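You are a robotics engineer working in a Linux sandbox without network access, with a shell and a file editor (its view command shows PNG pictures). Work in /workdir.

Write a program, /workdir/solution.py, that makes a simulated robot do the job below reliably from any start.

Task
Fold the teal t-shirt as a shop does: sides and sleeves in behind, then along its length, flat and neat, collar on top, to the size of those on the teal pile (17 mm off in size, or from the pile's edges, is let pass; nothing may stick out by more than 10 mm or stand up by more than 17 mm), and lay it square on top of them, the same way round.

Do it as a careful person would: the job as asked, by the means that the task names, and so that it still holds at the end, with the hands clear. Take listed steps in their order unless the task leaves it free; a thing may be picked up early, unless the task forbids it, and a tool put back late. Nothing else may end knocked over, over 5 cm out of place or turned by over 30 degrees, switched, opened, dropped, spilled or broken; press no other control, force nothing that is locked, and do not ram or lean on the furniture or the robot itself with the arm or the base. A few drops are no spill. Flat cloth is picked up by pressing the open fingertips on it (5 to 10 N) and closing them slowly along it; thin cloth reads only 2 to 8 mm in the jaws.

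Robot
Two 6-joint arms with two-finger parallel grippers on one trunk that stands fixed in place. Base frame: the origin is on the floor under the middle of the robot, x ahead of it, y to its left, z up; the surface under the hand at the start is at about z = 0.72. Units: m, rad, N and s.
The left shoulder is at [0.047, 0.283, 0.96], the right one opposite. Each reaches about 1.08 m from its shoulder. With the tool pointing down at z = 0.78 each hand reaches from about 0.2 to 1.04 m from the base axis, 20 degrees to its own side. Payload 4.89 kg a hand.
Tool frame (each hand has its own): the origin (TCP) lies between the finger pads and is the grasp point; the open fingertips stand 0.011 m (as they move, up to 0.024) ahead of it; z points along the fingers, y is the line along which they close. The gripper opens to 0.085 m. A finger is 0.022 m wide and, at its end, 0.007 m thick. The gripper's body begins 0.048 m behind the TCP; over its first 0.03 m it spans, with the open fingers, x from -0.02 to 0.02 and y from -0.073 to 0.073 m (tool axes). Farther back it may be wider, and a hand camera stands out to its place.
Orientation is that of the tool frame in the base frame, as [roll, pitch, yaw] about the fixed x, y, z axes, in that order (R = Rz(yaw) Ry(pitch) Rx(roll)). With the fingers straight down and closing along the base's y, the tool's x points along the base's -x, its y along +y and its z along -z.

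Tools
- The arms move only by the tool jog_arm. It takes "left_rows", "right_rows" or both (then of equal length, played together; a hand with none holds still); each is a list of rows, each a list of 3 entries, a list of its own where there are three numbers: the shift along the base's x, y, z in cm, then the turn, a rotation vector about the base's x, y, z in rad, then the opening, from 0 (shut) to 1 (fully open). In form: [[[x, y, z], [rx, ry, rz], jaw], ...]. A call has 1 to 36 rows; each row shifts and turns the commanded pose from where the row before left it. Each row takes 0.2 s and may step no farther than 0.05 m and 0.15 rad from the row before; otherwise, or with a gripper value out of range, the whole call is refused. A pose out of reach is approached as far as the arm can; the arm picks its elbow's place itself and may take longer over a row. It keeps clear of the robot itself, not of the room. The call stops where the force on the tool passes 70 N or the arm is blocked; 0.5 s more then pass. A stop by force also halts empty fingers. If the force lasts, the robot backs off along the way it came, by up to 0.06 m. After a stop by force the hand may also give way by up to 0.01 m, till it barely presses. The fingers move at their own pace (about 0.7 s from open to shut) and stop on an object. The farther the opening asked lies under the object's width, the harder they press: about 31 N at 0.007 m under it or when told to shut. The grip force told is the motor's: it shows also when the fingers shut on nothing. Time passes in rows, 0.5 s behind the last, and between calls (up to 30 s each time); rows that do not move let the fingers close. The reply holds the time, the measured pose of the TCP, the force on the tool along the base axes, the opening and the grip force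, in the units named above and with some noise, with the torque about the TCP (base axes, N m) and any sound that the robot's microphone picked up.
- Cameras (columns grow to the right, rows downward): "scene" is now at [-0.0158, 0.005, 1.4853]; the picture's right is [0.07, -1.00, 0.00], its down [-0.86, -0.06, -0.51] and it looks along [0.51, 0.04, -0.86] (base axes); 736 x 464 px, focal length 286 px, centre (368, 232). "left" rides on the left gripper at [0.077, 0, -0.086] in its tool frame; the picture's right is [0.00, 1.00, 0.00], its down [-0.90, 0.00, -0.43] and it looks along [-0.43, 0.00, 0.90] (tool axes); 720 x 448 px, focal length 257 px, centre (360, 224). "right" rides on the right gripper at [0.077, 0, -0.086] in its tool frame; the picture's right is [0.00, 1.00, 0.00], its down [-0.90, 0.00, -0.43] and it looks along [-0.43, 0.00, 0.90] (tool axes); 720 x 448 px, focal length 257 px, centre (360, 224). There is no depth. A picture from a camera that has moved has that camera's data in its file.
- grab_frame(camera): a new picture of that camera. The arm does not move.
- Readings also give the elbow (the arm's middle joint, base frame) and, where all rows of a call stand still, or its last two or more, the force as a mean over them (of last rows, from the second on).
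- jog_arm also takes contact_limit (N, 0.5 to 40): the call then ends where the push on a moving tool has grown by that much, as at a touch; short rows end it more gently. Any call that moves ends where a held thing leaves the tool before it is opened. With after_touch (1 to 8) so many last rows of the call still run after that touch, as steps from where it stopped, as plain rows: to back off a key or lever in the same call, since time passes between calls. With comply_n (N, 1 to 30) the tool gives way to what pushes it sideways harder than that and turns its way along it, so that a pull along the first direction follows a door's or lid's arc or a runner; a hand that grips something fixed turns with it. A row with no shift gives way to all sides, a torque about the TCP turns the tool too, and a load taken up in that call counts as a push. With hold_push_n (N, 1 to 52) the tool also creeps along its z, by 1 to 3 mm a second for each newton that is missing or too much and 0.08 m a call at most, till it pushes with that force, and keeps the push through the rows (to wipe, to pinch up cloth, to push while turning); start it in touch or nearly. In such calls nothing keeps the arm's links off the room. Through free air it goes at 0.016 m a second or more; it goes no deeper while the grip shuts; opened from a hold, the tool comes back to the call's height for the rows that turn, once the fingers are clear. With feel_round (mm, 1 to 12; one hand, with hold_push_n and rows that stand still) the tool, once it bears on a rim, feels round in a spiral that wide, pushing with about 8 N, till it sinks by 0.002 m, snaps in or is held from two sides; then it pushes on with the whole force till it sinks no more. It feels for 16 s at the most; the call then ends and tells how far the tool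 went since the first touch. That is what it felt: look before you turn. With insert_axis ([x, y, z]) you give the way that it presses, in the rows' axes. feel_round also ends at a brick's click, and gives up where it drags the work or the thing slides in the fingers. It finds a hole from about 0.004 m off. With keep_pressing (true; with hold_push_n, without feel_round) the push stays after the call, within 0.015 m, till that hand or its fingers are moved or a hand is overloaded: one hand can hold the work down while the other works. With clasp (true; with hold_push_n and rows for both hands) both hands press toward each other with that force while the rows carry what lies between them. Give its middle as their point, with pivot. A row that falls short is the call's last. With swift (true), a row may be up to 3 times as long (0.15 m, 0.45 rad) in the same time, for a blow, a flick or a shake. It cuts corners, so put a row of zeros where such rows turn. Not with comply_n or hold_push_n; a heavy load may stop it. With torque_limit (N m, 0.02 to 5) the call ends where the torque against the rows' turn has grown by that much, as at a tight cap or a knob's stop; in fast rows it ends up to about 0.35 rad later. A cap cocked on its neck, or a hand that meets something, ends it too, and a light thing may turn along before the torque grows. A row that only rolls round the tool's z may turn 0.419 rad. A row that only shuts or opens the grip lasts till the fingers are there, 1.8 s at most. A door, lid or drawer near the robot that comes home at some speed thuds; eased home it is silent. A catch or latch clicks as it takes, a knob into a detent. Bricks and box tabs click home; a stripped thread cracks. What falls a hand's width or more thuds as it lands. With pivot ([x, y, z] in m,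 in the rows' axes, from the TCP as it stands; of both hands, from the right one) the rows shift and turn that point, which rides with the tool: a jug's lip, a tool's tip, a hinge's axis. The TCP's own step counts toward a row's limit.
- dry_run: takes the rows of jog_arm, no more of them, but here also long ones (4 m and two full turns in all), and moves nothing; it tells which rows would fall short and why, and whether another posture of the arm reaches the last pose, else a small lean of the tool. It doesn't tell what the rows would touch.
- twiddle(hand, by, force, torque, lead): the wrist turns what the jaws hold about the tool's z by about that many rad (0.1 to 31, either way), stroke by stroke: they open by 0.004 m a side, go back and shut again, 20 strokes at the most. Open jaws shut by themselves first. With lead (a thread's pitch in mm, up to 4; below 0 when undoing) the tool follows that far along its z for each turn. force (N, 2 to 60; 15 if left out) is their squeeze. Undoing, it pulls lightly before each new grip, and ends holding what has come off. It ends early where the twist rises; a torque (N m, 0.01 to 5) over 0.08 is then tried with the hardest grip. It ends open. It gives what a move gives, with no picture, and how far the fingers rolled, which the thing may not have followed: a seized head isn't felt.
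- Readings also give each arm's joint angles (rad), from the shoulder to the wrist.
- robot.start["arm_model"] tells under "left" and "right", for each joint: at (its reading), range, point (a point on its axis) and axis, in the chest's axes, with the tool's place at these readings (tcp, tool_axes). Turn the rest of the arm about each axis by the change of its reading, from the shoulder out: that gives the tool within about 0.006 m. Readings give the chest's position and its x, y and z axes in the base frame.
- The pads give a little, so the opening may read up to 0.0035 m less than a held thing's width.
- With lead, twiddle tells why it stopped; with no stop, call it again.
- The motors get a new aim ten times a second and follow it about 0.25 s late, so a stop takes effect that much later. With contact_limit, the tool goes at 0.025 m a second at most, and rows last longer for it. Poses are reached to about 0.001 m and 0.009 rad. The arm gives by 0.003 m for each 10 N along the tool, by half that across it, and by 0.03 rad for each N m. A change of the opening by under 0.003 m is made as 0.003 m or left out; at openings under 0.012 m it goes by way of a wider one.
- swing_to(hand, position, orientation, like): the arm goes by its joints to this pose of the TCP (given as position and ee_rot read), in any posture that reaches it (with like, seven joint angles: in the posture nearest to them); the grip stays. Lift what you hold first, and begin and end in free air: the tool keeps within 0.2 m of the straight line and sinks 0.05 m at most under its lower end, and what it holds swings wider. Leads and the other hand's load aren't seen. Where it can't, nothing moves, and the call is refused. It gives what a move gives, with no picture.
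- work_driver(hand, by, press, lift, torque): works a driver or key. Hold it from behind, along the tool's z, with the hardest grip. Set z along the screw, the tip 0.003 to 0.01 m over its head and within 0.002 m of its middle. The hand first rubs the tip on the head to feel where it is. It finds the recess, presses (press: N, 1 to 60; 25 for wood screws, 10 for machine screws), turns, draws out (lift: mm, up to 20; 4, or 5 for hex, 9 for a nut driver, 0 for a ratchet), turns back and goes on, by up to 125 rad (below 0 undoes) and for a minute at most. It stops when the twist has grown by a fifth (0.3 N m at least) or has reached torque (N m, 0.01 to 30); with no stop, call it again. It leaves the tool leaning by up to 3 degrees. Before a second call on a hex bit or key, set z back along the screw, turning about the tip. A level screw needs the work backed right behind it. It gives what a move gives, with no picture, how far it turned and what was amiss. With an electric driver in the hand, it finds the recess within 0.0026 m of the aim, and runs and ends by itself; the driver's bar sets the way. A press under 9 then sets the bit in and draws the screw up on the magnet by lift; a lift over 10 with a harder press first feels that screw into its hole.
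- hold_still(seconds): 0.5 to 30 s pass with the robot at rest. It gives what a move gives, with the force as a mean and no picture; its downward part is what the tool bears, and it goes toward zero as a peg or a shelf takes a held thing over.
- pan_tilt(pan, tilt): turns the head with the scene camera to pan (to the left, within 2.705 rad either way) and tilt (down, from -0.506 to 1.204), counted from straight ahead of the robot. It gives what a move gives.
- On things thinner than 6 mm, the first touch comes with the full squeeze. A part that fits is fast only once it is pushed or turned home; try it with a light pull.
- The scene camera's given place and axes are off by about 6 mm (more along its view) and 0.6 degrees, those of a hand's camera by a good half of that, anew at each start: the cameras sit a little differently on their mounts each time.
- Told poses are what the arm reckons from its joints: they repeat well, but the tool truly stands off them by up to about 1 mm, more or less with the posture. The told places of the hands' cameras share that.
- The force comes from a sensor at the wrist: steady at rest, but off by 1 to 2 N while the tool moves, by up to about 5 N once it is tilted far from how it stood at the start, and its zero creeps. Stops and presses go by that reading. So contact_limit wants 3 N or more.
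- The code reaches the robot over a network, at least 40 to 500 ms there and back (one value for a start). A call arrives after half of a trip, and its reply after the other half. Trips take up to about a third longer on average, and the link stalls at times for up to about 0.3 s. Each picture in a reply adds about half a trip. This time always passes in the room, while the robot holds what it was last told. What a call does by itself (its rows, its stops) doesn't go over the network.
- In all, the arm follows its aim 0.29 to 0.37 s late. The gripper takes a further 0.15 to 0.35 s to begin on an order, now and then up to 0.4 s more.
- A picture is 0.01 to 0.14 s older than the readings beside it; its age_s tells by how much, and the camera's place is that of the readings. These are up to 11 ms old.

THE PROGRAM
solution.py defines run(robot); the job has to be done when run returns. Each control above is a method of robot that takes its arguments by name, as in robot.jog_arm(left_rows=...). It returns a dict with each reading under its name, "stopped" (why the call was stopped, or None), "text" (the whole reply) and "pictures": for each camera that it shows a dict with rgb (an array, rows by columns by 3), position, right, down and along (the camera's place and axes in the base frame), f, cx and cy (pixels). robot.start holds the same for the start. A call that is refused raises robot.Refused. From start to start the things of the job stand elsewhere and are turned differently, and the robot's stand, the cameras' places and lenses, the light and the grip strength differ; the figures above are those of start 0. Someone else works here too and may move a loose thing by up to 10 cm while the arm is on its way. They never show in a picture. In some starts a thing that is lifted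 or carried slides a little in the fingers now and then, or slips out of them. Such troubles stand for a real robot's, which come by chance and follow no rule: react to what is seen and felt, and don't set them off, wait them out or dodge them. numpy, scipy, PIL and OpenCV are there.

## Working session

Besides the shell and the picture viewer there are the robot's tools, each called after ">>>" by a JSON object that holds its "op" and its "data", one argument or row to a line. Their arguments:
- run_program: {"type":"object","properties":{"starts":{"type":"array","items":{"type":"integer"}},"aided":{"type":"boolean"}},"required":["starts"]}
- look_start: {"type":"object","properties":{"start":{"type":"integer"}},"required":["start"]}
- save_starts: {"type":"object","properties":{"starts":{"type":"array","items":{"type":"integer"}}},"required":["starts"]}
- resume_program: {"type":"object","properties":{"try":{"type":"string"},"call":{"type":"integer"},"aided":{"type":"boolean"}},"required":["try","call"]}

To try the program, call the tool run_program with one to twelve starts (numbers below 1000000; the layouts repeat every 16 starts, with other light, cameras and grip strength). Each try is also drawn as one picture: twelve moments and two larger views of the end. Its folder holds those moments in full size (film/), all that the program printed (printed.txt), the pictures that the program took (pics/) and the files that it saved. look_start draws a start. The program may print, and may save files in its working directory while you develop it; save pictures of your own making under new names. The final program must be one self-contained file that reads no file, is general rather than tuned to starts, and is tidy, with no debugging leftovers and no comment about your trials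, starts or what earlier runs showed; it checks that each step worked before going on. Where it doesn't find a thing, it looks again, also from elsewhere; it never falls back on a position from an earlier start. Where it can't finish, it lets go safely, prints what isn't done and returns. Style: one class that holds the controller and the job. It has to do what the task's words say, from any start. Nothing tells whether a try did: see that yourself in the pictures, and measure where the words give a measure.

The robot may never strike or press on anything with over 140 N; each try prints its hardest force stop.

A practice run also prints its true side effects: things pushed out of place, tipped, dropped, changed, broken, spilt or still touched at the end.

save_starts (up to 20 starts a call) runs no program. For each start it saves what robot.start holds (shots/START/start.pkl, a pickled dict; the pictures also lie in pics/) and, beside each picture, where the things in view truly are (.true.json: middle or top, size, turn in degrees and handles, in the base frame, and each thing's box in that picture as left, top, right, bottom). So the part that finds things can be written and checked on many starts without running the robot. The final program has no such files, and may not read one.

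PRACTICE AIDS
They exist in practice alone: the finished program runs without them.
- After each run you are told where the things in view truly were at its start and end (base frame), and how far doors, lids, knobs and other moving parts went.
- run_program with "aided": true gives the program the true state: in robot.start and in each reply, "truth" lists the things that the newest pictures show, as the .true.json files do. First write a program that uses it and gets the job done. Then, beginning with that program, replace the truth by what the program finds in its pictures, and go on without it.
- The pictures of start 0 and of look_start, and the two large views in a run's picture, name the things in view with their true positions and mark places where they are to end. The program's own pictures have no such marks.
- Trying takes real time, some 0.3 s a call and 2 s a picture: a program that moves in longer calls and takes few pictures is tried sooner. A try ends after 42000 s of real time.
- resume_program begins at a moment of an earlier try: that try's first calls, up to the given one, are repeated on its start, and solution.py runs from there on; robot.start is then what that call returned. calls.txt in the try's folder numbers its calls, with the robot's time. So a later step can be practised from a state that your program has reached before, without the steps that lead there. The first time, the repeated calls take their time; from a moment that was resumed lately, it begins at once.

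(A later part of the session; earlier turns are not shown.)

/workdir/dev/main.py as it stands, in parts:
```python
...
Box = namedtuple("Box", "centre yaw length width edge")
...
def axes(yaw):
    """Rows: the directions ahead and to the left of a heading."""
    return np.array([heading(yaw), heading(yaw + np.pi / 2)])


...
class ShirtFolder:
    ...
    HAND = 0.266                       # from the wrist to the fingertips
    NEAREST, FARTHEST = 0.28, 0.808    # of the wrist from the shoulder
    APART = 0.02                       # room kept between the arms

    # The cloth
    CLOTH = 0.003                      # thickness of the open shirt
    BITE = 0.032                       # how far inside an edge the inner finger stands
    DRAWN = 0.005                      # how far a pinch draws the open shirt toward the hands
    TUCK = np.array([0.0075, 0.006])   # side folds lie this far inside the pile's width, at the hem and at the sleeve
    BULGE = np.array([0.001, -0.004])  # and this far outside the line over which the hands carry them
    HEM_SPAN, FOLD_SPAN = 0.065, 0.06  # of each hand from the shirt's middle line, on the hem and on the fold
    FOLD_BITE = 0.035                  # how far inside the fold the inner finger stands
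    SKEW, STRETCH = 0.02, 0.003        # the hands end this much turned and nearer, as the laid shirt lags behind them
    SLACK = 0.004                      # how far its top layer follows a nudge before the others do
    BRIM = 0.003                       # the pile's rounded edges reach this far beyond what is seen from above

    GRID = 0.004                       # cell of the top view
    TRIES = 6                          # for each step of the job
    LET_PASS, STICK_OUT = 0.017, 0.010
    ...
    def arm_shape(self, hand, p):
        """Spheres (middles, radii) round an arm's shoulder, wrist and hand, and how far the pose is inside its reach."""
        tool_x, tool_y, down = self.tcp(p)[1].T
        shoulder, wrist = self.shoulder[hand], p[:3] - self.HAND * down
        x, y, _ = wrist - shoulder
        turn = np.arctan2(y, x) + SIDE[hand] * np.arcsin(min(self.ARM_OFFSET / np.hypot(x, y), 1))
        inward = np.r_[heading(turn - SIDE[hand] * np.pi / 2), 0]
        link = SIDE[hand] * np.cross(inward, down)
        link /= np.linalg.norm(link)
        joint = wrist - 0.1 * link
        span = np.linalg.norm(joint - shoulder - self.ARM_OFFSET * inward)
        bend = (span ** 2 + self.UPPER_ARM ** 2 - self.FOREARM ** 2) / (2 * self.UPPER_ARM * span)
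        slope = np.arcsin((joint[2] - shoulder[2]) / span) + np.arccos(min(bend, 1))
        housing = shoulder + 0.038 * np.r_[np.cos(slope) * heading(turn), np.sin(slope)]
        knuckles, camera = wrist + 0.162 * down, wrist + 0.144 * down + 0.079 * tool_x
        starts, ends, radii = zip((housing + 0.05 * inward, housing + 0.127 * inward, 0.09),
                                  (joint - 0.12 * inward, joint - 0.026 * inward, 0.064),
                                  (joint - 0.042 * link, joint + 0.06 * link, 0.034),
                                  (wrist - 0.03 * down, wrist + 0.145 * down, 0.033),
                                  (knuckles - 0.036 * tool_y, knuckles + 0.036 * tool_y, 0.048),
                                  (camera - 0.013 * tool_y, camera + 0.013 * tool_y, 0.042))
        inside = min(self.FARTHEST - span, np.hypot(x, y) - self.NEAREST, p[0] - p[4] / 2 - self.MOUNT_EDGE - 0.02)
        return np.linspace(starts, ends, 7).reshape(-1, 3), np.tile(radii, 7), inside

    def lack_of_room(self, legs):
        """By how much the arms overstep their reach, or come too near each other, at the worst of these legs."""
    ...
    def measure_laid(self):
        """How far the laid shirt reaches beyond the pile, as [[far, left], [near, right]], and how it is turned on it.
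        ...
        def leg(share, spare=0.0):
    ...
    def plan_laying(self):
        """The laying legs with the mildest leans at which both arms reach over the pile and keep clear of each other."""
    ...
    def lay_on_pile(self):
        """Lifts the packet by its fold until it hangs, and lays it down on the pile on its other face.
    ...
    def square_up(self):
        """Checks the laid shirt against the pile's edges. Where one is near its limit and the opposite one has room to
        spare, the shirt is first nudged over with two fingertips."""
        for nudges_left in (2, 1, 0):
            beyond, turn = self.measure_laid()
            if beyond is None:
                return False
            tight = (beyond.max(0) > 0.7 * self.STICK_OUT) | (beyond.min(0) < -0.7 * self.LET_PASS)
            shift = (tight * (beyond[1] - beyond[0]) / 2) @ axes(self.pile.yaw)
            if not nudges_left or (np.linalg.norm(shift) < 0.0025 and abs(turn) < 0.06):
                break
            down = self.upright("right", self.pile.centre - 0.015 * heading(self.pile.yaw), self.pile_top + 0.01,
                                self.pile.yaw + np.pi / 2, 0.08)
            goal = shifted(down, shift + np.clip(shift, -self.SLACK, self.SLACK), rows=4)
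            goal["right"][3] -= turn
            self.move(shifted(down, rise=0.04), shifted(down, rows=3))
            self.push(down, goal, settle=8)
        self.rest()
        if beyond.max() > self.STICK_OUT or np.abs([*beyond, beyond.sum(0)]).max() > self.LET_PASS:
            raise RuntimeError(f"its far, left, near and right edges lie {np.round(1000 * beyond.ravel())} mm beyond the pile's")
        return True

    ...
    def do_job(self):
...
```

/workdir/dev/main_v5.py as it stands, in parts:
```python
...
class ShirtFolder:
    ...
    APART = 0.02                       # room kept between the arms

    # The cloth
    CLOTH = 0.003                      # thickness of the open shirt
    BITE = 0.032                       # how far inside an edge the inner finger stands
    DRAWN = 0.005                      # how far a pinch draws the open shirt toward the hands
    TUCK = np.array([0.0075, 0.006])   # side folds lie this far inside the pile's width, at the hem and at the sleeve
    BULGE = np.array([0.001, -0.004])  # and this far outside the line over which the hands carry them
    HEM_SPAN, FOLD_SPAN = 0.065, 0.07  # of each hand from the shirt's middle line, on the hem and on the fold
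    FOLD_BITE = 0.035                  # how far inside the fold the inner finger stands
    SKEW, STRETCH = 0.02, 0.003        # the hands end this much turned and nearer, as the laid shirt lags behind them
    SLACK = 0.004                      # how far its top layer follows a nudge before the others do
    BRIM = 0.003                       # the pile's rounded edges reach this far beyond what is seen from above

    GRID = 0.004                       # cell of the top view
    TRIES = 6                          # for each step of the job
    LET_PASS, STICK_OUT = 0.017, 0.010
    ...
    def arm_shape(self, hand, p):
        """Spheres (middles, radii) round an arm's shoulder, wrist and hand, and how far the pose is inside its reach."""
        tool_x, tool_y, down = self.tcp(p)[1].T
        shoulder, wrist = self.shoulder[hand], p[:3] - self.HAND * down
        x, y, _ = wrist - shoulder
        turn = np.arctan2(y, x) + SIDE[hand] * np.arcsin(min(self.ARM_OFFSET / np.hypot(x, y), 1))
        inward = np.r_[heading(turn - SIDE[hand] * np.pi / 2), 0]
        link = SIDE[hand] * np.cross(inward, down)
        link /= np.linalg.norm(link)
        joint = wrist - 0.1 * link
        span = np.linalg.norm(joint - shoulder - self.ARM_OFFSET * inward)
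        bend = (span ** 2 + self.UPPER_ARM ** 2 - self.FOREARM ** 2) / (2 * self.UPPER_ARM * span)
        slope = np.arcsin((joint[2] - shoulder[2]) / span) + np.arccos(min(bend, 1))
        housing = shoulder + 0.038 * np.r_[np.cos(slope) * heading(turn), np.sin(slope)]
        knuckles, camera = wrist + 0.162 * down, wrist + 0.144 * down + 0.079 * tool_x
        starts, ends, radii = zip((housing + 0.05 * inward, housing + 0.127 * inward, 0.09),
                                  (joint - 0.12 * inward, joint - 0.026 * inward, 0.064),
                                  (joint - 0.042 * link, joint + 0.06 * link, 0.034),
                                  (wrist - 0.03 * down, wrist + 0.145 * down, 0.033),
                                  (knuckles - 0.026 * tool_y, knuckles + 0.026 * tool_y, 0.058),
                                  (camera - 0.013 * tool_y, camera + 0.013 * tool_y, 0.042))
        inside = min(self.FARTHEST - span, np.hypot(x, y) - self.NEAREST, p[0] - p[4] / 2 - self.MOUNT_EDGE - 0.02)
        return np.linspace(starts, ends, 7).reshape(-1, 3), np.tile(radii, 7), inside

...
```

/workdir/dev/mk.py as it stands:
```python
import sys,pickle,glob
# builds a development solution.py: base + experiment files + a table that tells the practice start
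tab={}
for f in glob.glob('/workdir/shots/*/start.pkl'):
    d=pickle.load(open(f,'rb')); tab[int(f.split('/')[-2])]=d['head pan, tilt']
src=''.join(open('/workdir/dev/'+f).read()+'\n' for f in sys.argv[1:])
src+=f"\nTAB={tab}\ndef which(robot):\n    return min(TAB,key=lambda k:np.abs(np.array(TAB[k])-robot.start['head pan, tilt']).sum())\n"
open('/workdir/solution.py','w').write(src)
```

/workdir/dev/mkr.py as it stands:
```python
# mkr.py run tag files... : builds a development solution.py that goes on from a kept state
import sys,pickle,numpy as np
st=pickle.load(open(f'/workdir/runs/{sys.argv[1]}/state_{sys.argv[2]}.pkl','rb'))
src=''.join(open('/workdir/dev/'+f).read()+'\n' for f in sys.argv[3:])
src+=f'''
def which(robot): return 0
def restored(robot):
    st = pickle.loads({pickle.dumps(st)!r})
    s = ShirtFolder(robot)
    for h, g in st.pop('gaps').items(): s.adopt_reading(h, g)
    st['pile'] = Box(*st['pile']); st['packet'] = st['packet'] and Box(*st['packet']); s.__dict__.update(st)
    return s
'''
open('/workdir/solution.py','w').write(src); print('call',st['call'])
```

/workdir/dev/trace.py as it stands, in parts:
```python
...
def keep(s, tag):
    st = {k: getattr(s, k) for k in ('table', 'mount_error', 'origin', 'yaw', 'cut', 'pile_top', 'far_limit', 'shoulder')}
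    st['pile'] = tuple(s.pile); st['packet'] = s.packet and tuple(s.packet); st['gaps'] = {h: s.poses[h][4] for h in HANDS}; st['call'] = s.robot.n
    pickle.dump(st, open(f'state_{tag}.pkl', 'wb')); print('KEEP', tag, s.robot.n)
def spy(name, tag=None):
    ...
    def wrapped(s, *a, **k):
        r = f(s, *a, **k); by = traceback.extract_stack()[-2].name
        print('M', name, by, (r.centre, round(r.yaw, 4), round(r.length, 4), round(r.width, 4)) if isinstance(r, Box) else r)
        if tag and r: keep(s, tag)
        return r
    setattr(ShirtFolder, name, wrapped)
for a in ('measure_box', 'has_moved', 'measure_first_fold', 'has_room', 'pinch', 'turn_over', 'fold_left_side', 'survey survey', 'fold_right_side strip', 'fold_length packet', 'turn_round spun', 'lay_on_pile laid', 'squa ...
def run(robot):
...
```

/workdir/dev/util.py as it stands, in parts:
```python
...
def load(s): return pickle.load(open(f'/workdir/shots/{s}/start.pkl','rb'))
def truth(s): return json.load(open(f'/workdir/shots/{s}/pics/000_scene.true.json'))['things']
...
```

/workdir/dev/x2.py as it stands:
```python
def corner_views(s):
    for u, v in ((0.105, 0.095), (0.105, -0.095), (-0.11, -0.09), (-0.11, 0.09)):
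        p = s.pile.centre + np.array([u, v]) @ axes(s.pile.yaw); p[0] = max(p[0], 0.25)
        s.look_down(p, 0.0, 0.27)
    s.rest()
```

```bash
cd /workdir; d=$(ls -d runs/*_start7 | tail -1); echo $d; cut -c1-330 $d/printed.txt | sed 's/F\[[^]]*\]//g' | head -70
```

```text
runs/037_start7
#1 jog_arm rest t=2.8 real=2  | l [0.4798, 0.36, 1.0107]  g0.0852 0.1 | r [0.4801, -0.3607, 1.0106]  g0.0852 0.0
TRY 0 0.08 0.0
#2 jog_arm  t=5.8 real=3  | l [0.5536, 0.0801, 0.9207]  g0.0488 0.1 | r [0.5542, -0.0796, 0.9203]  g0.0488 0.0
TRY 0 0.066 0.004
#3 jog_arm  t=7.3 real=4  | l [0.5538, 0.0663, 0.9206]  g0.0488 0.1 | r [0.5537, -0.066, 0.9204]  g0.0488 0.0
TRY 0 0.063 0.010000000000000005
#4 jog_arm  t=8.8 real=5  | l [0.5538, 0.0635, 0.9208]  g0.0488 0.1 | r [0.5538, -0.0632, 0.9202]  g0.0488 0.0
TRY 0 0.06 0.016000000000000025
#5 jog_arm  t=10.4 real=6  | l [0.554, 0.0606, 0.9208]  g0.0488 0.0 | r [0.5536, -0.06, 0.9201]  g0.0488 0.1
TRY 0 0.057 0.022000000000000016
#6 jog_arm  t=11.9 real=6  | l [0.5537, 0.0578, 0.9209]  g0.0488 0.1 | r [0.5537, -0.0571, 0.9203]  g0.0488 0.1
TRY 0 0.054 0.02800000000000002
#7 jog_arm  t=13.4 real=7  | l [0.554, 0.0547, 0.9208]  g0.0488 0.0 | r [0.5536, -0.054, 0.9202]  g0.0488 0.1
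TRY 0 0.051 0.03400000000000003
#8 jog_arm  t=15.0 real=8  | l [0.5543, 0.0525, 0.9207]  g0.0488 0.0 | r [0.5538, -0.0521, 0.9201]  g0.0488 0.1
#9 jog_arm rest t=17.9 real=9  | l [0.4796, 0.3599, 1.0114]  g0.0852 0.1 | r [0.4798, -0.3596, 1.0101]  g0.0852 0.1
TRY 0.05 0.08 0.0
#10 jog_arm  t=20.8 real=11  | l [0.5538, 0.0814, 0.9204]  g0.0496 0.0 | r [0.5542, -0.0813, 0.9206]  g0.0492 0.1
TRY 0.05 0.066 0.0
#11 jog_arm  t=22.4 real=12  | l [0.5536, 0.0671, 0.9211]  g0.0496 0.1 | r [0.5538, -0.0675, 0.9203]  g0.0492 0.1
TRY 0.05 0.063 0.0
#12 jog_arm  t=23.9 real=13  | l [0.5539, 0.0645, 0.9212]  g0.0496 0.2 | r [0.5537, -0.0644, 0.9206]  g0.0492 0.0
TRY 0.05 0.06 0.005893708101353503
#13 jog_arm  t=25.4 real=14  | l [0.5539, 0.0612, 0.9211]  g0.0496 0.0 | r [0.5542, -0.0614, 0.9207]  g0.0492 0.1
TRY 0.05 0.057 0.011893708101353494
#14 jog_arm  t=27.0 real=14  | l [0.5541, 0.0583, 0.9212]  g0.0496 0.1 | r [0.5538, -0.0581, 0.9204]  g0.0492 0.1
TRY 0.05 0.054 0.0178937081013535
#15 jog_arm  t=28.5 real=15  | l [0.554, 0.055, 0.9213]  g0.0496 0.2 | r [0.5539, -0.055, 0.9206]  g0.0492 0.0
TRY 0.05 0.051 0.023893708101353505
#16 jog_arm  t=30.0 real=16  | l [0.5541, 0.0522, 0.9213]  g0.0496 0.0 | r [0.5538, -0.0521, 0.9204]  g0.0492 0.0
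TRY 0.05 0.048 0.029893708101353497
#17 jog_arm  t=31.6 real=17  | l [0.5535, 0.0497, 0.9208]  g0.0496 0.1 | r [0.5539, -0.0489, 0.9207]  g0.0492 0.2
#18 jog_arm rest t=34.7 real=19  | l [0.4803, 0.3604, 1.011]  g0.0852 0.0 | r [0.4802, -0.3599, 1.0106]  g0.0852 0.1
TRY 0.1 0.08 0.0
#19 jog_arm  t=37.6 real=20  | l [0.553, 0.0823, 0.9208]  g0.0488 0.0 | r [0.5539, -0.0818, 0.9205]  g0.0496 0.2
TRY 0.1 0.066 0.0
#20 jog_arm  t=39.1 real=21  | l [0.5535, 0.0687, 0.921]  g0.0488 0.0 | r [0.5539, -0.0684, 0.9205]  g0.0496 0.1
TRY 0.1 0.063 0.0
#21 jog_arm  t=40.7 real=22  | l [0.5535, 0.0654, 0.921]  g0.0488 0.1 | r [0.5536, -0.0653, 0.9204]  g0.0496 0.0
TRY 0.1 0.06 0.0
#22 jog_arm  t=42.2 real=23  | l [0.5535, 0.0626, 0.921]  g0.0488 0.0 | r [0.5537, -0.0623, 0.9204]  g0.0496 0.0
TRY 0.1 0.057 0.0018130241046469507
#23 jog_arm  t=43.8 real=24  | l [0.5535, 0.0595, 0.921]  g0.0488 0.1 | r [0.5537, -0.0594, 0.9203]  g0.0496 0.1
TRY 0.1 0.054 0.007813024104646956
#24 jog_arm  t=45.3 real=25  | l [0.5535, 0.0565, 0.9209]  g0.0488 0.1 | r [0.5537, -0.0561, 0.9208]  g0.0496 0.1
TRY 0.1 0.051 0.013813024104646961
#25 jog_arm  t=46.8 real=26  | l [0.5536, 0.0535, 0.921]  g0.0488 0.0 | r [0.5538, -0.0532, 0.9205]  g0.0496 0.1
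TRY 0.1 0.048 0.01981302410464694
#26 jog_arm  t=48.4 real=26  | l [0.5536, 0.0505, 0.921]  g0.0488 0.0 | r [0.5537, -0.05, 0.9204]  g0.0496 0.1
#27 jog_arm rest t=51.3 real=28  | l [0.4795, 0.3603, 1.0113]  g0.0852 0.1 | r [0.48, -0.3599, 1.0109]  g0.0848 0.1
                                                                                                                                                                                                                                                                                                                                          
```

```bash
cd /workdir/dev; cat > t14.py <<'E'
# the laying plans on all layouts
from t11 import *
import importlib
for name in sys.argv[1:]:
    m=importlib.import_module(name); print(name)
    for k in range(16):
        class R: start=load(k)
        s=m.ShirtFolder(R); t=truth(k)[1]; s.pile=m.Box(np.array(t['centre'][:2]),np.radians(t['yaw']+90),0.225,0.182,None); s.packet=s.pile; s.pile_top=0.762
        b,l,g=s.plan_laying(); A=m.axes(s.pile.yaw+s.SKEW).T
        f=lambda leg:' '.join('%.2f,%.2f'%tuple(leg[h][5:]@A) for h in m.HANDS)
        print(k,'far',f(b[0]),'%.3f'%((b[0]['right'][:2]-s.pile.centre)@A)[0],'near',f(l[-1]),'lack %.3f'%s.lack_of_room(b+l+g))
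E
cp main.py main_v5.py
python3 - <<'E'
s=open('main.py').read()
def rep(a,b,n=1):
    global s
    assert s.count(a)==n,(a,s.count(a))
    s=s.replace(a,b)
rep("(knuckles - 0.026 * tool_y, knuckles + 0.026 * tool_y, 0.058)","(knuckles - 0.036 * tool_y, knuckles + 0.036 * tool_y, 0.048)")
rep("HEM_SPAN, FOLD_SPAN = 0.065, 0.07 ","HEM_SPAN, FOLD_SPAN = 0.065, 0.06 ")
open('main.py','w').write(s)
E
paste <(python3 t14.py main_v5) <(python3 t14.py main)
cat > r4.py <<'E'
def experiment(robot, k):
    s = restored(robot); s.__dict__.update(P); print('PAR', P); keep(s, 'survey')
    s.lay_on_pile(); print(s.measure_laid()); corner_views(s)
E
echo "P = {}" > p.py; cd ..; python3 dev/mkr.py 036_start6 spun main.py trace.py x2.py r4.py p.py
```

```text
main_v5	main
0 far -0.60,-0.00 -0.60,-0.00 0.132 near 0.24,0.00 0.40,0.00 lack 0.002	0 far -0.60,-0.00 -0.60,-0.00 0.132 near 0.24,0.00 0.40,0.00 lack 0.000
1 far -0.60,-0.00 -0.60,-0.00 0.132 near 0.08,-0.00 0.24,0.00 lack 0.000	1 far -0.60,-0.00 -0.60,-0.00 0.132 near 0.08,-0.00 0.16,-0.00 lack 0.000
2 far -0.30,0.00 -0.30,0.00 0.132 near 0.24,-0.00 0.40,0.00 lack 0.000	2 far -0.30,0.00 -0.30,0.00 0.132 near 0.24,-0.00 0.40,0.00 lack 0.000
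3 far -0.90,-0.00 -0.90,-0.00 0.132 near 0.00,0.00 0.00,0.00 lack 0.000	3 far -1.15,-0.00 -0.90,-0.00 0.132 near 0.00,0.00 0.00,0.00 lack 0.000
4 far -0.60,0.00 -0.60,0.00 0.132 near 0.32,-0.00 0.40,-0.00 lack 0.000	4 far -0.60,0.00 -0.60,0.00 0.132 near 0.32,-0.00 0.32,-0.00 lack 0.000
5 far -0.90,-0.00 -0.90,-0.00 0.132 near 0.00,0.00 0.00,0.00 lack 0.000	5 far -0.90,-0.00 -0.90,-0.00 0.132 near 0.08,0.00 0.00,0.00 lack 0.000
6 far -0.60,0.00 -0.60,0.00 0.132 near 0.32,-0.00 0.16,-0.00 lack 0.000	6 far -0.60,0.00 -0.60,0.00 0.132 near 0.24,-0.00 0.16,-0.00 lack 0.000
7 far -0.90,-0.00 -0.90,-0.00 0.132 near 0.00,0.00 0.00,0.00 lack 0.000	7 far -0.90,-0.00 -0.90,-0.00 0.132 near 0.00,0.00 0.00,0.00 lack 0.000
8 far -0.60,0.00 -0.60,0.00 0.132 near 0.08,-0.00 0.16,-0.00 lack 0.000	8 far -0.60,0.00 -0.60,0.00 0.132 near 0.08,-0.00 0.16,-0.00 lack 0.000
9 far -0.00,0.18 0.00,0.00 0.132 near 0.72,-0.00 0.40,-0.00 lack 0.000	9 far -0.00,0.18 0.00,0.00 0.132 near 0.64,0.10 0.40,-0.00 lack 0.000
10 far -0.90,0.09 -0.90,-0.00 0.132 near 0.16,0.00 0.08,0.00 lack 0.000	10 far -0.90,0.09 -0.90,-0.00 0.132 near 0.16,0.10 0.08,0.00 lack 0.000
11 far -0.60,-0.00 -0.60,-0.00 0.132 near 0.00,0.00 0.00,0.00 lack 0.000	11 far -0.60,-0.00 -0.60,-0.00 0.132 near 0.00,0.00 0.00,0.00 lack 0.000
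12 far -0.90,-0.00 -0.90,-0.00 0.132 near 0.00,0.00 0.08,0.00 lack 0.000	12 far -0.90,-0.00 -0.90,-0.00 0.132 near 0.00,0.00 0.08,0.00 lack 0.000
13 far -0.60,-0.00 -0.60,-0.00 0.132 near 0.08,0.00 0.24,0.00 lack 0.000	13 far -0.60,-0.00 -0.60,-0.00 0.132 near 0.08,0.00 0.24,0.00 lack 0.000
14 far -0.60,0.00 -0.60,0.00 0.132 near 0.00,0.00 0.00,0.00 lack 0.000	14 far -0.60,0.00 -0.60,0.00 0.132 near 0.00,0.00 0.00,0.00 lack 0.000
15 far -1.15,0.36 -0.90,0.00 0.102 near -0.00,0.20 0.00,0.00 lack 0.000	15 far -1.15,0.36 -0.90,0.00 0.102 near -0.00,0.20 0.00,0.00 lack 0.004
call 96
```

```bash
cd /workdir/dev; python3 - <<'E'
s=open('main.py').read()
def rep(a,b,n=1):
    global s
    assert s.count(a)==n,(a,s.count(a))
    s=s.replace(a,b)
rep("(knuckles - 0.036 * tool_y, knuckles + 0.036 * tool_y, 0.048)","(knuckles - 0.026 * tool_y, knuckles + 0.026 * tool_y, 0.058)")
rep("knuckles, camera = wrist + 0.162 * down, wrist","knuckles, camera = wrist + 0.162 * down + 0.01 * tool_x, wrist")
open('main.py','w').write(s)
E
python3 t14.py main; cd ..; python3 dev/mkr.py 036_start6 spun main.py trace.py x2.py r4.py p.py; grep -n "" runs/036_start6/calls.txt | sed -n 95,99p | cut -c1-150
```

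```text
main
0 far -0.60,-0.00 -0.60,-0.00 0.132 near 0.24,0.00 0.40,0.00 lack 0.000
1 far -0.60,-0.00 -0.60,-0.00 0.132 near 0.08,-0.00 0.16,-0.00 lack 0.000
2 far -0.30,0.00 -0.30,0.00 0.132 near 0.24,-0.00 0.40,0.00 lack 0.000
3 far -1.15,-0.00 -0.90,-0.00 0.132 near 0.00,0.00 0.00,0.00 lack 0.000
4 far -0.60,0.00 -0.60,0.00 0.132 near 0.32,-0.00 0.32,-0.00 lack 0.000
5 far -0.90,-0.00 -0.90,-0.00 0.132 near 0.08,0.00 0.00,0.00 lack 0.000
6 far -0.60,0.00 -0.60,0.00 0.132 near 0.24,-0.00 0.16,-0.00 lack 0.000
7 far -0.90,-0.00 -0.90,-0.00 0.132 near 0.00,0.00 0.00,0.00 lack 0.000
8 far -0.60,0.00 -0.60,0.00 0.132 near 0.08,-0.00 0.16,-0.00 lack 0.000
9 far -0.00,0.18 0.00,0.00 0.132 near 0.64,0.10 0.40,-0.00 lack 0.000
10 far -0.90,0.09 -0.90,-0.00 0.132 near 0.16,0.10 0.08,0.00 lack 0.000
11 far -0.60,-0.00 -0.60,-0.00 0.132 near 0.00,0.00 0.00,0.00 lack 0.000
12 far -0.90,-0.00 -0.90,-0.00 0.132 near 0.00,0.00 0.08,0.00 lack 0.000
13 far -0.60,-0.00 -0.60,-0.00 0.132 near 0.08,0.00 0.24,0.00 lack 0.000
14 far -0.60,0.00 -0.60,0.00 0.132 near 0.00,0.00 0.00,0.00 lack 0.000
15 far -1.15,0.36 -0.90,0.00 0.102 near -0.00,0.20 0.00,0.00 lack 0.004
call 96
95:95 201.5 s jog_arm
96:96 201.7 s grab_frame
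97:97 204.8 s jog_arm
98:98 209.4 s jog_arm
99:99 209.7 s grab_frame
```

>>> {"op": "resume_program", "data": {
  "try": "036_start6",
  "call": 96,
  "aided": true
}}

```text
start 6: the program ran to its end; ended at 263 s after 28 calls; force stops 0; side effects: none; picture: runs/038_start6/film.png
truly, at the start (base frame, m): teal t-shirt middle [0.472, 0.02, 0.722], its own corners (two of the hem, then the upper outer ends) [[0.217, -0.107, 0.722], [0.27, 0.222, 0.722], [0.626, 0.25, 0.723], [0.545, -0.248, 0.723]], the middle of its top edge [0.672, -0.013, 0.722], 100% lying open; folded teal t-shirt middle [0.394, -0.455, 0.751], turned -86.0 degrees; folded teal t-shirt middle [0.396, -0.461, 0.73], turned -88.0 degrees
truly, at the end (base frame, m): teal t-shirt middle [0.391, -0.458, 0.773], its own corners (two of the hem, then the upper outer ends) [[0.494, -0.405, 0.769], [0.495, -0.494, 0.772], [0.435, -0.403, 0.784], [0.433, -0.509, 0.772]], the middle of its top edge [0.506, -0.453, 0.763], 27% lying open; folded teal t-shirt middle [0.394, -0.455, 0.751], turned -86.0 degrees; folded teal t-shirt middle [0.396, -0.461, 0.73], turned -88.0 degrees
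```

```bash
cd /workdir/dev; python3 s5.py 038; python3 tv2.py 038 1 0.0006; grep "lay_on_pile" ../runs/038_start6/printed.txt | grep jog | tail -8 | cut -c1-220; tail -12 ../runs/038_start6/printed.txt | grep array
```

```text
038 6 7.3/7.3 5.9/7.3 5.3/6.3 5.3/6.3 w [174 185] hem 43,-46 cuffs 49,-57 neck 112,-6 z797 {}
038_start6 far 124 near 116 sides far 90/100 mid 86/95 near 82/91
#6 jog_arm lay_on_pile/pinch/come_down t=218.1 real=12  | l [0.5788, 0.0689, 0.9177] F[-0.7, -0.3, 1.2] g0.0493 0.0 | r [0.5732, -0.0501, 0.9179] F[0.5, 0.1, 1.5] g0.0486 0.1
#9 jog_arm lay_on_pile/pinch/come_down t=221.2 real=23  | l [0.579, 0.0685, 0.7492] F[-0.5, -0.2, 2.3] g0.0493 0.5 | r [0.5734, -0.0502, 0.7487] F[-0.4, 0.1, 2.8] g0.0486 0.8
#10 jog_arm lay_on_pile/pinch t=224.8 real=72  | l [0.5582, 0.0693, 0.7519] F[1.4, -0.2, 7.8] g0.0073 14.7 | r [0.5523, -0.0496, 0.752] F[1.5, 1.2, 7.4] g0.0073 20.4
#11 jog_arm lay_on_pile t=228.1 real=112  | l [0.4107, 0.0778, 1.0067] F[-0.4, -0.6, 0.3] g0.0059 10.6 | r [0.4048, -0.0424, 1.0058] F[0.1, 1.4, 0.0] g0.0073 20.3
#12 jog_arm lay_on_pile t=232.5 real=158  | l [0.5002, -0.3832, 1.0022] F[0.1, 1.7, -1.6] g0.0053 22.9 | r [0.5132, -0.5031, 1.0022] F[-0.9, 2.2, -0.8] g0.0063 18.5
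#15 jog_arm lay_on_pile t=238.1 real=230  | l [0.3159, -0.4028, 0.7993] F[0.7, -0.9, 7.6] g0.0053 22.6 | r [0.3285, -0.5223, 0.7974] F[1.2, -0.3, 5.8] g0.0063 18.2
#16 jog_arm lay_on_pile t=242.8 real=267  | l [0.3825, -0.3033, 0.9053] F[-1.5, -1.4, 1.2] g0.0353 0.0 | r [0.3959, -0.5034, 0.9053] F[0.1, -0.4, 0.8] g0.0353 0.0
#17 jog_arm lay_on_pile/rest t=247.3 real=270  | l [0.4786, 0.3597, 1.0104] F[-0.1, -0.1, 0.4] g0.0851 0.2 | r [0.4784, -0.3596, 1.0099] F[1.3, 0.2, 0.2] g0.0851 0.0
```

View /workdir/pics/t.png

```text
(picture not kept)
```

```bash
cd /workdir; echo "P = dict(FOLD_BITE=0.041)" > dev/p.py; python3 dev/mkr.py 036_start6 spun main.py trace.py x2.py r4.py p.py
```

```text
call 96
```

>>> {"op": "resume_program", "data": {
  "try": "036_start6",
  "call": 96,
  "aided": true
}}

```text
start 6: the program ran to its end; ended at 263 s after 28 calls; force stops 0; side effects: none; picture: runs/039_start6/film.png
truly, at the start (base frame, m): teal t-shirt middle [0.472, 0.02, 0.722], its own corners (two of the hem, then the upper outer ends) [[0.217, -0.107, 0.722], [0.27, 0.222, 0.722], [0.626, 0.25, 0.723], [0.545, -0.248, 0.723]], the middle of its top edge [0.672, -0.013, 0.722], 100% lying open; folded teal t-shirt middle [0.394, -0.455, 0.751], turned -86.0 degrees; folded teal t-shirt middle [0.396, -0.461, 0.73], turned -88.0 degrees
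truly, at the end (base frame, m): teal t-shirt middle [0.388, -0.457, 0.773], its own corners (two of the hem, then the upper outer ends) [[0.491, -0.393, 0.766], [0.492, -0.491, 0.774], [0.429, -0.4, 0.782], [0.422, -0.517, 0.774]], the middle of its top edge [0.503, -0.461, 0.764], 27% lying open; folded teal t-shirt middle [0.394, -0.455, 0.751], turned -86.0 degrees; folded teal t-shirt middle [0.396, -0.461, 0.73], turned -88.0 degrees
```

```bash
cd /workdir/dev; python3 s5.py 038 039; python3 tv2.py 038,039 2 0.0006; grep "lay_on_pile" ../runs/039_start6/printed.txt | grep jog | tail -6 | cut -c1-220
```

```text
038 6 7.3/7.3 5.9/7.3 5.3/6.3 5.3/6.3 w [174 185] hem 43,-46 cuffs 49,-57 neck 112,-6 z797 {}
039 6 7.3/7.7 6.6/7.7 6.6/7.7 6.6/7.7 w [174 186] hem 55,-43 cuffs 52,-64 neck 108,-14 z793 {FOLD_BITE: 0.041}
038_start6 far 124 near 116 sides far 90/100 mid 86/95 near 82/91
039_start6 far 123 near 116 sides far 98/102 mid 88/96 near 82/91
#10 jog_arm lay_on_pile/pinch t=224.5 real=111  | l [0.5523, 0.0694, 0.7519] F[1.4, -1.5, 6.7] g0.0073 15.5 | r [0.5456, -0.0493, 0.7514] F[2.2, 0.7, 6.2] g0.0077 20.9
#11 jog_arm lay_on_pile t=227.8 real=166  | l [0.4088, 0.0778, 1.002] F[-0.5, -0.8, 0.3] g0.0066 13.6 | r [0.4027, -0.0421, 1.001] F[0.0, 0.6, 0.8] g0.0077 20.7
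#12 jog_arm lay_on_pile t=232.1 real=237  | l [0.501, -0.384, 0.9969] F[0.3, 1.6, -1.6] g0.0066 13.9 | r [0.5136, -0.5032, 0.9972] F[-1.3, 2.4, -1.2] g0.0077 20.1
#15 jog_arm lay_on_pile t=237.6 real=364  | l [0.3216, -0.4009, 0.799] F[-0.5, -0.7, 7.6] g0.0066 13.7 | r [0.3315, -0.5224, 0.7984] F[0.8, 0.8, 7.8] g0.0077 20.9
#16 jog_arm lay_on_pile t=242.3 real=437  | l [0.3885, -0.3018, 0.9063] F[-0.7, -0.6, 1.1] g0.0347 0.1 | r [0.3984, -0.5035, 0.9042] F[0.0, 0.2, 1.8] g0.0357 0.0
#17 jog_arm lay_on_pile/rest t=246.9 real=440  | l [0.4793, 0.361, 1.0112] F[-0.1, -0.1, 0.6] g0.0851 0.1 | r [0.4787, -0.3598, 1.0101] F[-0.3, -0.1, 0.8] g0.0851 0.0
```

View /workdir/pics/t.png

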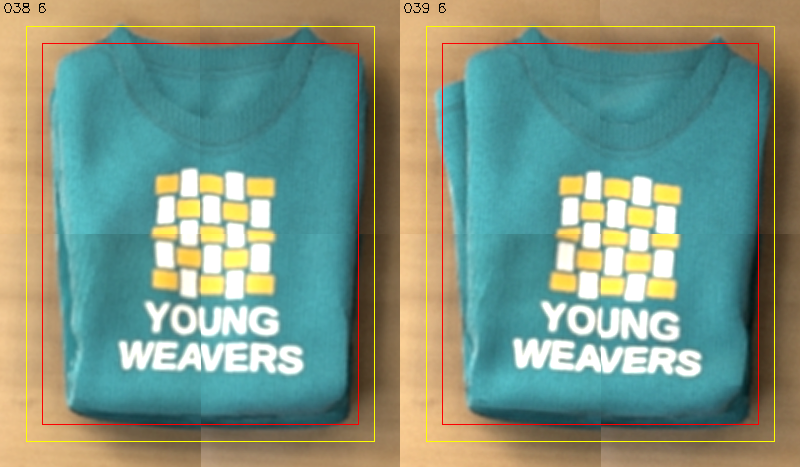

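```bash
cd /workdir/dev; python3 - <<'E'
s=open('main.py').read()
def rep(a,b,n=1):
    global s
    assert s.count(a)==n,(a,s.count(a))
    s=s.replace(a,b)
rep("TUCK = np.array([0.0075, 0.006]) ","TUCK = np.array([0.009, 0.0035]) ")
rep("""            if not nudges_left or (np.linalg.norm(shift) < 0.0025 and abs(turn) < 0.06):
                break
""","""            off_in_size = np.abs(beyond.sum(0)).max() > self.LET_PASS
            if off_in_size or not nudges_left or (np.linalg.norm(shift) < 0.0025 and abs(turn) < 0.06):
                break
""")
rep("""            goal["right"][3] -= turn
""","""            goal["right"][3] -= np.clip(turn, -0.1, 0.1)
""")
rep("""        if beyond.max() > self.STICK_OUT or np.abs([*beyond, beyond.sum(0)]).max() > self.LET_PASS:
            raise RuntimeError(f"its far, left, near and right edges lie {np.round(1000 * beyond.ravel())} mm beyond the pile's")
""","""        if off_in_size or beyond.max() > self.STICK_OUT or beyond.min() < -self.LET_PASS:
            millimetres = np.round(1000 * beyond.ravel())
            raise RuntimeError(f"its far, left, near and right edges lie {millimetres} mm beyond the pile's")
""")
open('main.py','w').write(s)
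t=open('trace.py').read()
t=t.replace("for a in ('measure_box',","for a in ('measure_laid', 'measure_box',").replace("if isinstance(r, Box) else r)","if isinstance(r, Box) else str(r).replace('\\n', ''))")
open('trace.py','w').write(t)
E
cat > e13.py <<'E'
def experiment(robot, k):
    s = ShirtFolder(robot)
    P = dict(FOLD_BITE={4: 0.035, 7: 0.035, 9: 0.035, 13: 0.035, 12: 0.04, 23: 0.04, 15: 0.04, 5: 0.04}.get(k, 0.045))
    print('PAR', P); s.__dict__.update(P)
    s.do_job()
    corner_views(s)
E
cd ..; python3 dev/mk.py main.py trace.py x2.py e13.py; python3 -c "import solution"
```

```text
(no output)
```

>>> {"op": "run_program", "data": {
  "starts": [4,7,9,13,12,23,15,5,6,39,10,3],
  "aided": true
}}

```text
start 4: the program ran to its end; ended at 233 s after 119 calls; force stops 0; side effects: none; picture: runs/040_start4/film.png
truly, at the start (base frame, m): teal t-shirt middle [0.452, 0.02, 0.722], its own corners (two of the hem, then the upper outer ends) [[0.241, -0.173, 0.722], [0.203, 0.158, 0.722], [0.537, 0.284, 0.723], [0.596, -0.218, 0.723]], the middle of its top edge [0.653, 0.043, 0.722], 100% lying open; folded teal t-shirt middle [0.375, -0.397, 0.751], turned -87.0 degrees; folded teal t-shirt middle [0.375, -0.404, 0.73], turned -90.0 degrees
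truly, at the end (base frame, m): teal t-shirt middle [0.363, -0.395, 0.775], its own corners (two of the hem, then the upper outer ends) [[0.454, -0.355, 0.771], [0.46, -0.427, 0.769], [0.397, -0.335, 0.78], [0.404, -0.449, 0.782]], the middle of its top edge [0.479, -0.384, 0.763], 27% lying open; folded teal t-shirt middle [0.375, -0.397, 0.751], turned -87.0 degrees; folded teal t-shirt middle [0.375, -0.404, 0.73], turned -90.0 degrees

start 7: the program ran to its end; ended at 222 s after 99 calls; force stops 0; side effects: none; picture: runs/040_start7/film.png
truly, at the start (base frame, m): teal t-shirt middle [0.477, 0.01, 0.722], its own corners (two of the hem, then the upper outer ends) [[0.238, -0.146, 0.722], [0.254, 0.187, 0.722], [0.604, 0.256, 0.723], [0.58, -0.248, 0.723]], the middle of its top edge [0.68, 0.0, 0.722], 100% lying open; folded teal t-shirt middle [0.462, -0.446, 0.751], turned -97.0 degrees; folded teal t-shirt middle [0.46, -0.46, 0.73], turned -99.0 degrees
truly, at the end (base frame, m): teal t-shirt middle [0.457, -0.448, 0.774], its own corners (two of the hem, then the upper outer ends) [[0.552, -0.433, 0.777], [0.557, -0.506, 0.766], [0.507, -0.405, 0.783], [0.494, -0.501, 0.775]], the middle of its top edge [0.569, -0.461, 0.764], 28% lying open; folded teal t-shirt middle [0.462, -0.446, 0.751], turned -97.0 degrees; folded teal t-shirt middle [0.46, -0.46, 0.73], turned -99.0 degrees

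start 9: the program ran to its end; ended at 267 s after 142 calls; force stops 0; side effects: none; picture: runs/040_start9/film.png
truly, at the start (base frame, m): teal t-shirt middle [0.434, -0.13, 0.722], its own corners (two of the hem, then the upper outer ends) [[0.24, -0.339, 0.722], [0.174, -0.012, 0.722], [0.497, 0.14, 0.723], [0.596, -0.354, 0.723]], the middle of its top edge [0.633, -0.09, 0.722], 100% lying open; folded teal t-shirt middle [0.36, -0.528, 0.751], turned -62.0 degrees; folded teal t-shirt middle [0.363, -0.539, 0.73], turned -65.0 degrees
truly, at the end (base frame, m): teal t-shirt middle [0.347, -0.536, 0.774], its own corners (two of the hem, then the upper outer ends) [[0.4, -0.469, 0.766], [0.452, -0.529, 0.766], [0.365, -0.468, 0.784], [0.416, -0.554, 0.777]], the middle of its top edge [0.452, -0.479, 0.763], 28% lying open; folded teal t-shirt middle [0.36, -0.528, 0.751], turned -62.0 degrees; folded teal t-shirt middle [0.363, -0.539, 0.73], turned -65.0 degrees

start 13: the program ran to its end; ended at 239 s after 119 calls; force stops 0; side effects: none; picture: runs/040_start13/film.png
truly, at the start (base frame, m): teal t-shirt middle [0.436, 0.13, 0.722], its own corners (two of the hem, then the upper outer ends) [[0.215, -0.05, 0.722], [0.195, 0.283, 0.722], [0.536, 0.389, 0.723], [0.566, -0.115, 0.723]], the middle of its top edge [0.639, 0.142, 0.722], 100% lying open; folded teal t-shirt middle [0.404, -0.307, 0.751], turned -111.0 degrees; folded teal t-shirt middle [0.399, -0.311, 0.73], turned -114.0 degrees
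truly, at the end (base frame, m): teal t-shirt middle [0.389, -0.301, 0.774], its own corners (two of the hem, then the upper outer ends) [[0.493, -0.296, 0.772], [0.467, -0.372, 0.766], [0.439, -0.273, 0.785], [0.411, -0.366, 0.78]], the middle of its top edge [0.496, -0.347, 0.763], 29% lying open; folded teal t-shirt middle [0.404, -0.307, 0.751], turned -111.0 degrees; folded teal t-shirt middle [0.399, -0.311, 0.73], turned -114.0 degrees

start 12: the program ran to its end; ended at 240 s after 104 calls; force stops 0; side effects: none; picture: runs/040_start12/film.png
truly, at the start (base frame, m): teal t-shirt middle [0.484, -0.049, 0.722], its own corners (two of the hem, then the upper outer ends) [[0.231, -0.181, 0.722], [0.279, 0.149, 0.722], [0.634, 0.184, 0.723], [0.562, -0.315, 0.723]], the middle of its top edge [0.685, -0.078, 0.722], 100% lying open; folded teal t-shirt middle [0.459, -0.457, 0.751], turned -119.0 degrees; folded teal t-shirt middle [0.452, -0.459, 0.73], turned -122.0 degrees
truly, at the end (base frame, m): teal t-shirt middle [0.449, -0.454, 0.773], its own corners (two of the hem, then the upper outer ends) [[0.544, -0.476, 0.769], [0.515, -0.54, 0.768], [0.518, -0.438, 0.78], [0.464, -0.522, 0.772]], the middle of its top edge [0.553, -0.506, 0.763], 28% lying open; folded teal t-shirt middle [0.459, -0.457, 0.751], turned -119.0 degrees; folded teal t-shirt middle [0.452, -0.459, 0.73], turned -122.0 degrees

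start 23: the program ran to its end; ended at 246 s after 99 calls; force stops 0; side effects: none; picture: runs/040_start23/film.png
truly, at the start (base frame, m): teal t-shirt middle [0.477, 0.01, 0.722], its own corners (two of the hem, then the upper outer ends) [[0.238, -0.146, 0.722], [0.254, 0.187, 0.722], [0.604, 0.256, 0.723], [0.58, -0.248, 0.723]], the middle of its top edge [0.68, 0.0, 0.722], 100% lying open; folded teal t-shirt middle [0.462, -0.446, 0.751], turned -97.0 degrees; folded teal t-shirt middle [0.46, -0.46, 0.73], turned -99.0 degrees
truly, at the end (base frame, m): teal t-shirt middle [0.449, -0.442, 0.774], its own corners (two of the hem, then the upper outer ends) [[0.552, -0.408, 0.768], [0.544, -0.501, 0.776], [0.5, -0.401, 0.777], [0.484, -0.498, 0.774]], the middle of its top edge [0.56, -0.455, 0.766], 27% lying open; folded teal t-shirt middle [0.462, -0.446, 0.751], turned -97.0 degrees; folded teal t-shirt middle [0.46, -0.46, 0.73], turned -99.0 degrees

start 15: the program ran to its end; ended at 265 s after 123 calls; force stops 0; side effects: none; picture: runs/040_start15/film.png
truly, at the start (base frame, m): teal t-shirt middle [0.446, -0.1, 0.722], its own corners (two of the hem, then the upper outer ends) [[0.171, -0.177, 0.722], [0.286, 0.136, 0.722], [0.64, 0.097, 0.723], [0.466, -0.376, 0.723]], the middle of its top edge [0.636, -0.17, 0.722], 100% lying open; folded teal t-shirt middle [0.466, -0.547, 0.751], turned -113.0 degrees; folded teal t-shirt middle [0.46, -0.549, 0.73], turned -116.0 degrees
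truly, at the end (base frame, m): teal t-shirt middle [0.455, -0.543, 0.773], its own corners (two of the hem, then the upper outer ends) [[0.561, -0.554, 0.769], [0.526, -0.611, 0.78], [0.515, -0.51, 0.777], [0.469, -0.602, 0.771]], the middle of its top edge [0.558, -0.591, 0.767], 27% lying open; folded teal t-shirt middle [0.466, -0.547, 0.751], turned -113.0 degrees; folded teal t-shirt middle [0.46, -0.549, 0.73], turned -116.0 degrees

start 5: the program ran to its end; ended at 271 s after 126 calls; force stops 0; side effects: none; picture: runs/040_start5/film.png
truly, at the start (base frame, m): teal t-shirt middle [0.422, 0.018, 0.722], its own corners (two of the hem, then the upper outer ends) [[0.193, -0.151, 0.722], [0.189, 0.182, 0.722], [0.534, 0.272, 0.723], [0.54, -0.233, 0.723]], the middle of its top edge [0.625, 0.02, 0.722], 100% lying open; folded teal t-shirt middle [0.5, -0.449, 0.751], turned -85.0 degrees; folded teal t-shirt middle [0.502, -0.455, 0.73], turned -88.0 degrees
truly, at the end (base frame, m): teal t-shirt middle [0.489, -0.45, 0.773], its own corners (two of the hem, then the upper outer ends) [[0.593, -0.404, 0.767], [0.594, -0.48, 0.767], [0.522, -0.391, 0.779], [0.537, -0.503, 0.773]], the middle of its top edge [0.596, -0.438, 0.764], 26% lying open; folded teal t-shirt middle [0.5, -0.449, 0.751], turned -85.0 degrees; folded teal t-shirt middle [0.502, -0.455, 0.73], turned -88.0 degrees

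start 6: the program ran to its end; ended at 273 s after 127 calls; force stops 0; side effects: none; picture: runs/040_start6/film.png
truly, at the start (base frame, m): teal t-shirt middle [0.472, 0.02, 0.722], its own corners (two of the hem, then the upper outer ends) [[0.217, -0.107, 0.722], [0.27, 0.222, 0.722], [0.626, 0.25, 0.723], [0.545, -0.248, 0.723]], the middle of its top edge [0.672, -0.013, 0.722], 100% lying open; folded teal t-shirt middle [0.394, -0.455, 0.751], turned -86.0 degrees; folded teal t-shirt middle [0.396, -0.461, 0.73], turned -88.0 degrees
truly, at the end (base frame, m): teal t-shirt middle [0.389, -0.458, 0.773], its own corners (two of the hem, then the upper outer ends) [[0.484, -0.381, 0.766], [0.485, -0.478, 0.768], [0.427, -0.407, 0.778], [0.446, -0.506, 0.771]], the middle of its top edge [0.506, -0.45, 0.763], 29% lying open; folded teal t-shirt middle [0.394, -0.455, 0.751], turned -86.0 degrees; folded teal t-shirt middle [0.396, -0.461, 0.73], turned -88.0 degrees

start 39: the program ran to its end; ended at 200 s after 99 calls; force stops 0; side effects: none; picture: runs/040_start39/film.png
truly, at the start (base frame, m): teal t-shirt middle [0.477, 0.01, 0.722], its own corners (two of the hem, then the upper outer ends) [[0.238, -0.146, 0.722], [0.254, 0.187, 0.722], [0.604, 0.256, 0.723], [0.58, -0.248, 0.723]], the middle of its top edge [0.68, 0.0, 0.722], 100% lying open; folded teal t-shirt middle [0.462, -0.446, 0.751], turned -97.0 degrees; folded teal t-shirt middle [0.46, -0.46, 0.73], turned -99.0 degrees
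truly, at the end (base frame, m): teal t-shirt middle [0.451, -0.446, 0.774], its own corners (two of the hem, then the upper outer ends) [[0.553, -0.426, 0.771], [0.549, -0.475, 0.769], [0.488, -0.393, 0.776], [0.469, -0.515, 0.771]], the middle of its top edge [0.567, -0.457, 0.763], 26% lying open; folded teal t-shirt middle [0.462, -0.446, 0.751], turned -97.0 degrees; folded teal t-shirt middle [0.46, -0.46, 0.73], turned -99.0 degrees

start 10: the program ran to its end; ended at 249 s after 121 calls; force stops 0; side effects: none; picture: runs/040_start10/film.png
truly, at the start (base frame, m): teal t-shirt middle [0.502, -0.118, 0.722], its own corners (two of the hem, then the upper outer ends) [[0.235, -0.218, 0.722], [0.322, 0.104, 0.722], [0.679, 0.096, 0.723], [0.547, -0.391, 0.723]], the middle of its top edge [0.698, -0.171, 0.722], 100% lying open; folded teal t-shirt middle [0.427, -0.501, 0.751], turned -97.0 degrees; folded teal t-shirt middle [0.425, -0.516, 0.73], turned -100.0 degrees
truly, at the end (base frame, m): teal t-shirt middle [0.414, -0.5, 0.773], its own corners (two of the hem, then the upper outer ends) [[0.515, -0.491, 0.769], [0.51, -0.547, 0.769], [0.448, -0.453, 0.776], [0.447, -0.559, 0.771]], the middle of its top edge [0.528, -0.504, 0.764], 26% lying open; folded teal t-shirt middle [0.427, -0.501, 0.751], turned -97.0 degrees; folded teal t-shirt middle [0.425, -0.516, 0.73], turned -100.0 degrees

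start 3: the program ran to its end; ended at 199 s after 99 calls; force stops 0; side effects: none; picture: runs/040_start3/film.png
truly, at the start (base frame, m): teal t-shirt middle [0.504, 0.003, 0.722], its own corners (two of the hem, then the upper outer ends) [[0.255, -0.136, 0.722], [0.293, 0.195, 0.722], [0.647, 0.241, 0.723], [0.589, -0.261, 0.723]], the middle of its top edge [0.706, -0.02, 0.722], 100% lying open; folded teal t-shirt middle [0.527, -0.438, 0.751], turned -114.0 degrees; folded teal t-shirt middle [0.521, -0.44, 0.73], turned -117.0 degrees
truly, at the end (base frame, m): teal t-shirt middle [0.517, -0.435, 0.773], its own corners (two of the hem, then the upper outer ends) [[0.633, -0.435, 0.766], [0.592, -0.517, 0.766], [0.575, -0.404, 0.778], [0.533, -0.497, 0.773]], the middle of its top edge [0.618, -0.482, 0.763], 27% lying open; folded teal t-shirt middle [0.527, -0.438, 0.751], turned -114.0 degrees; folded teal t-shirt middle [0.521, -0.44, 0.73], turned -117.0 degrees
```

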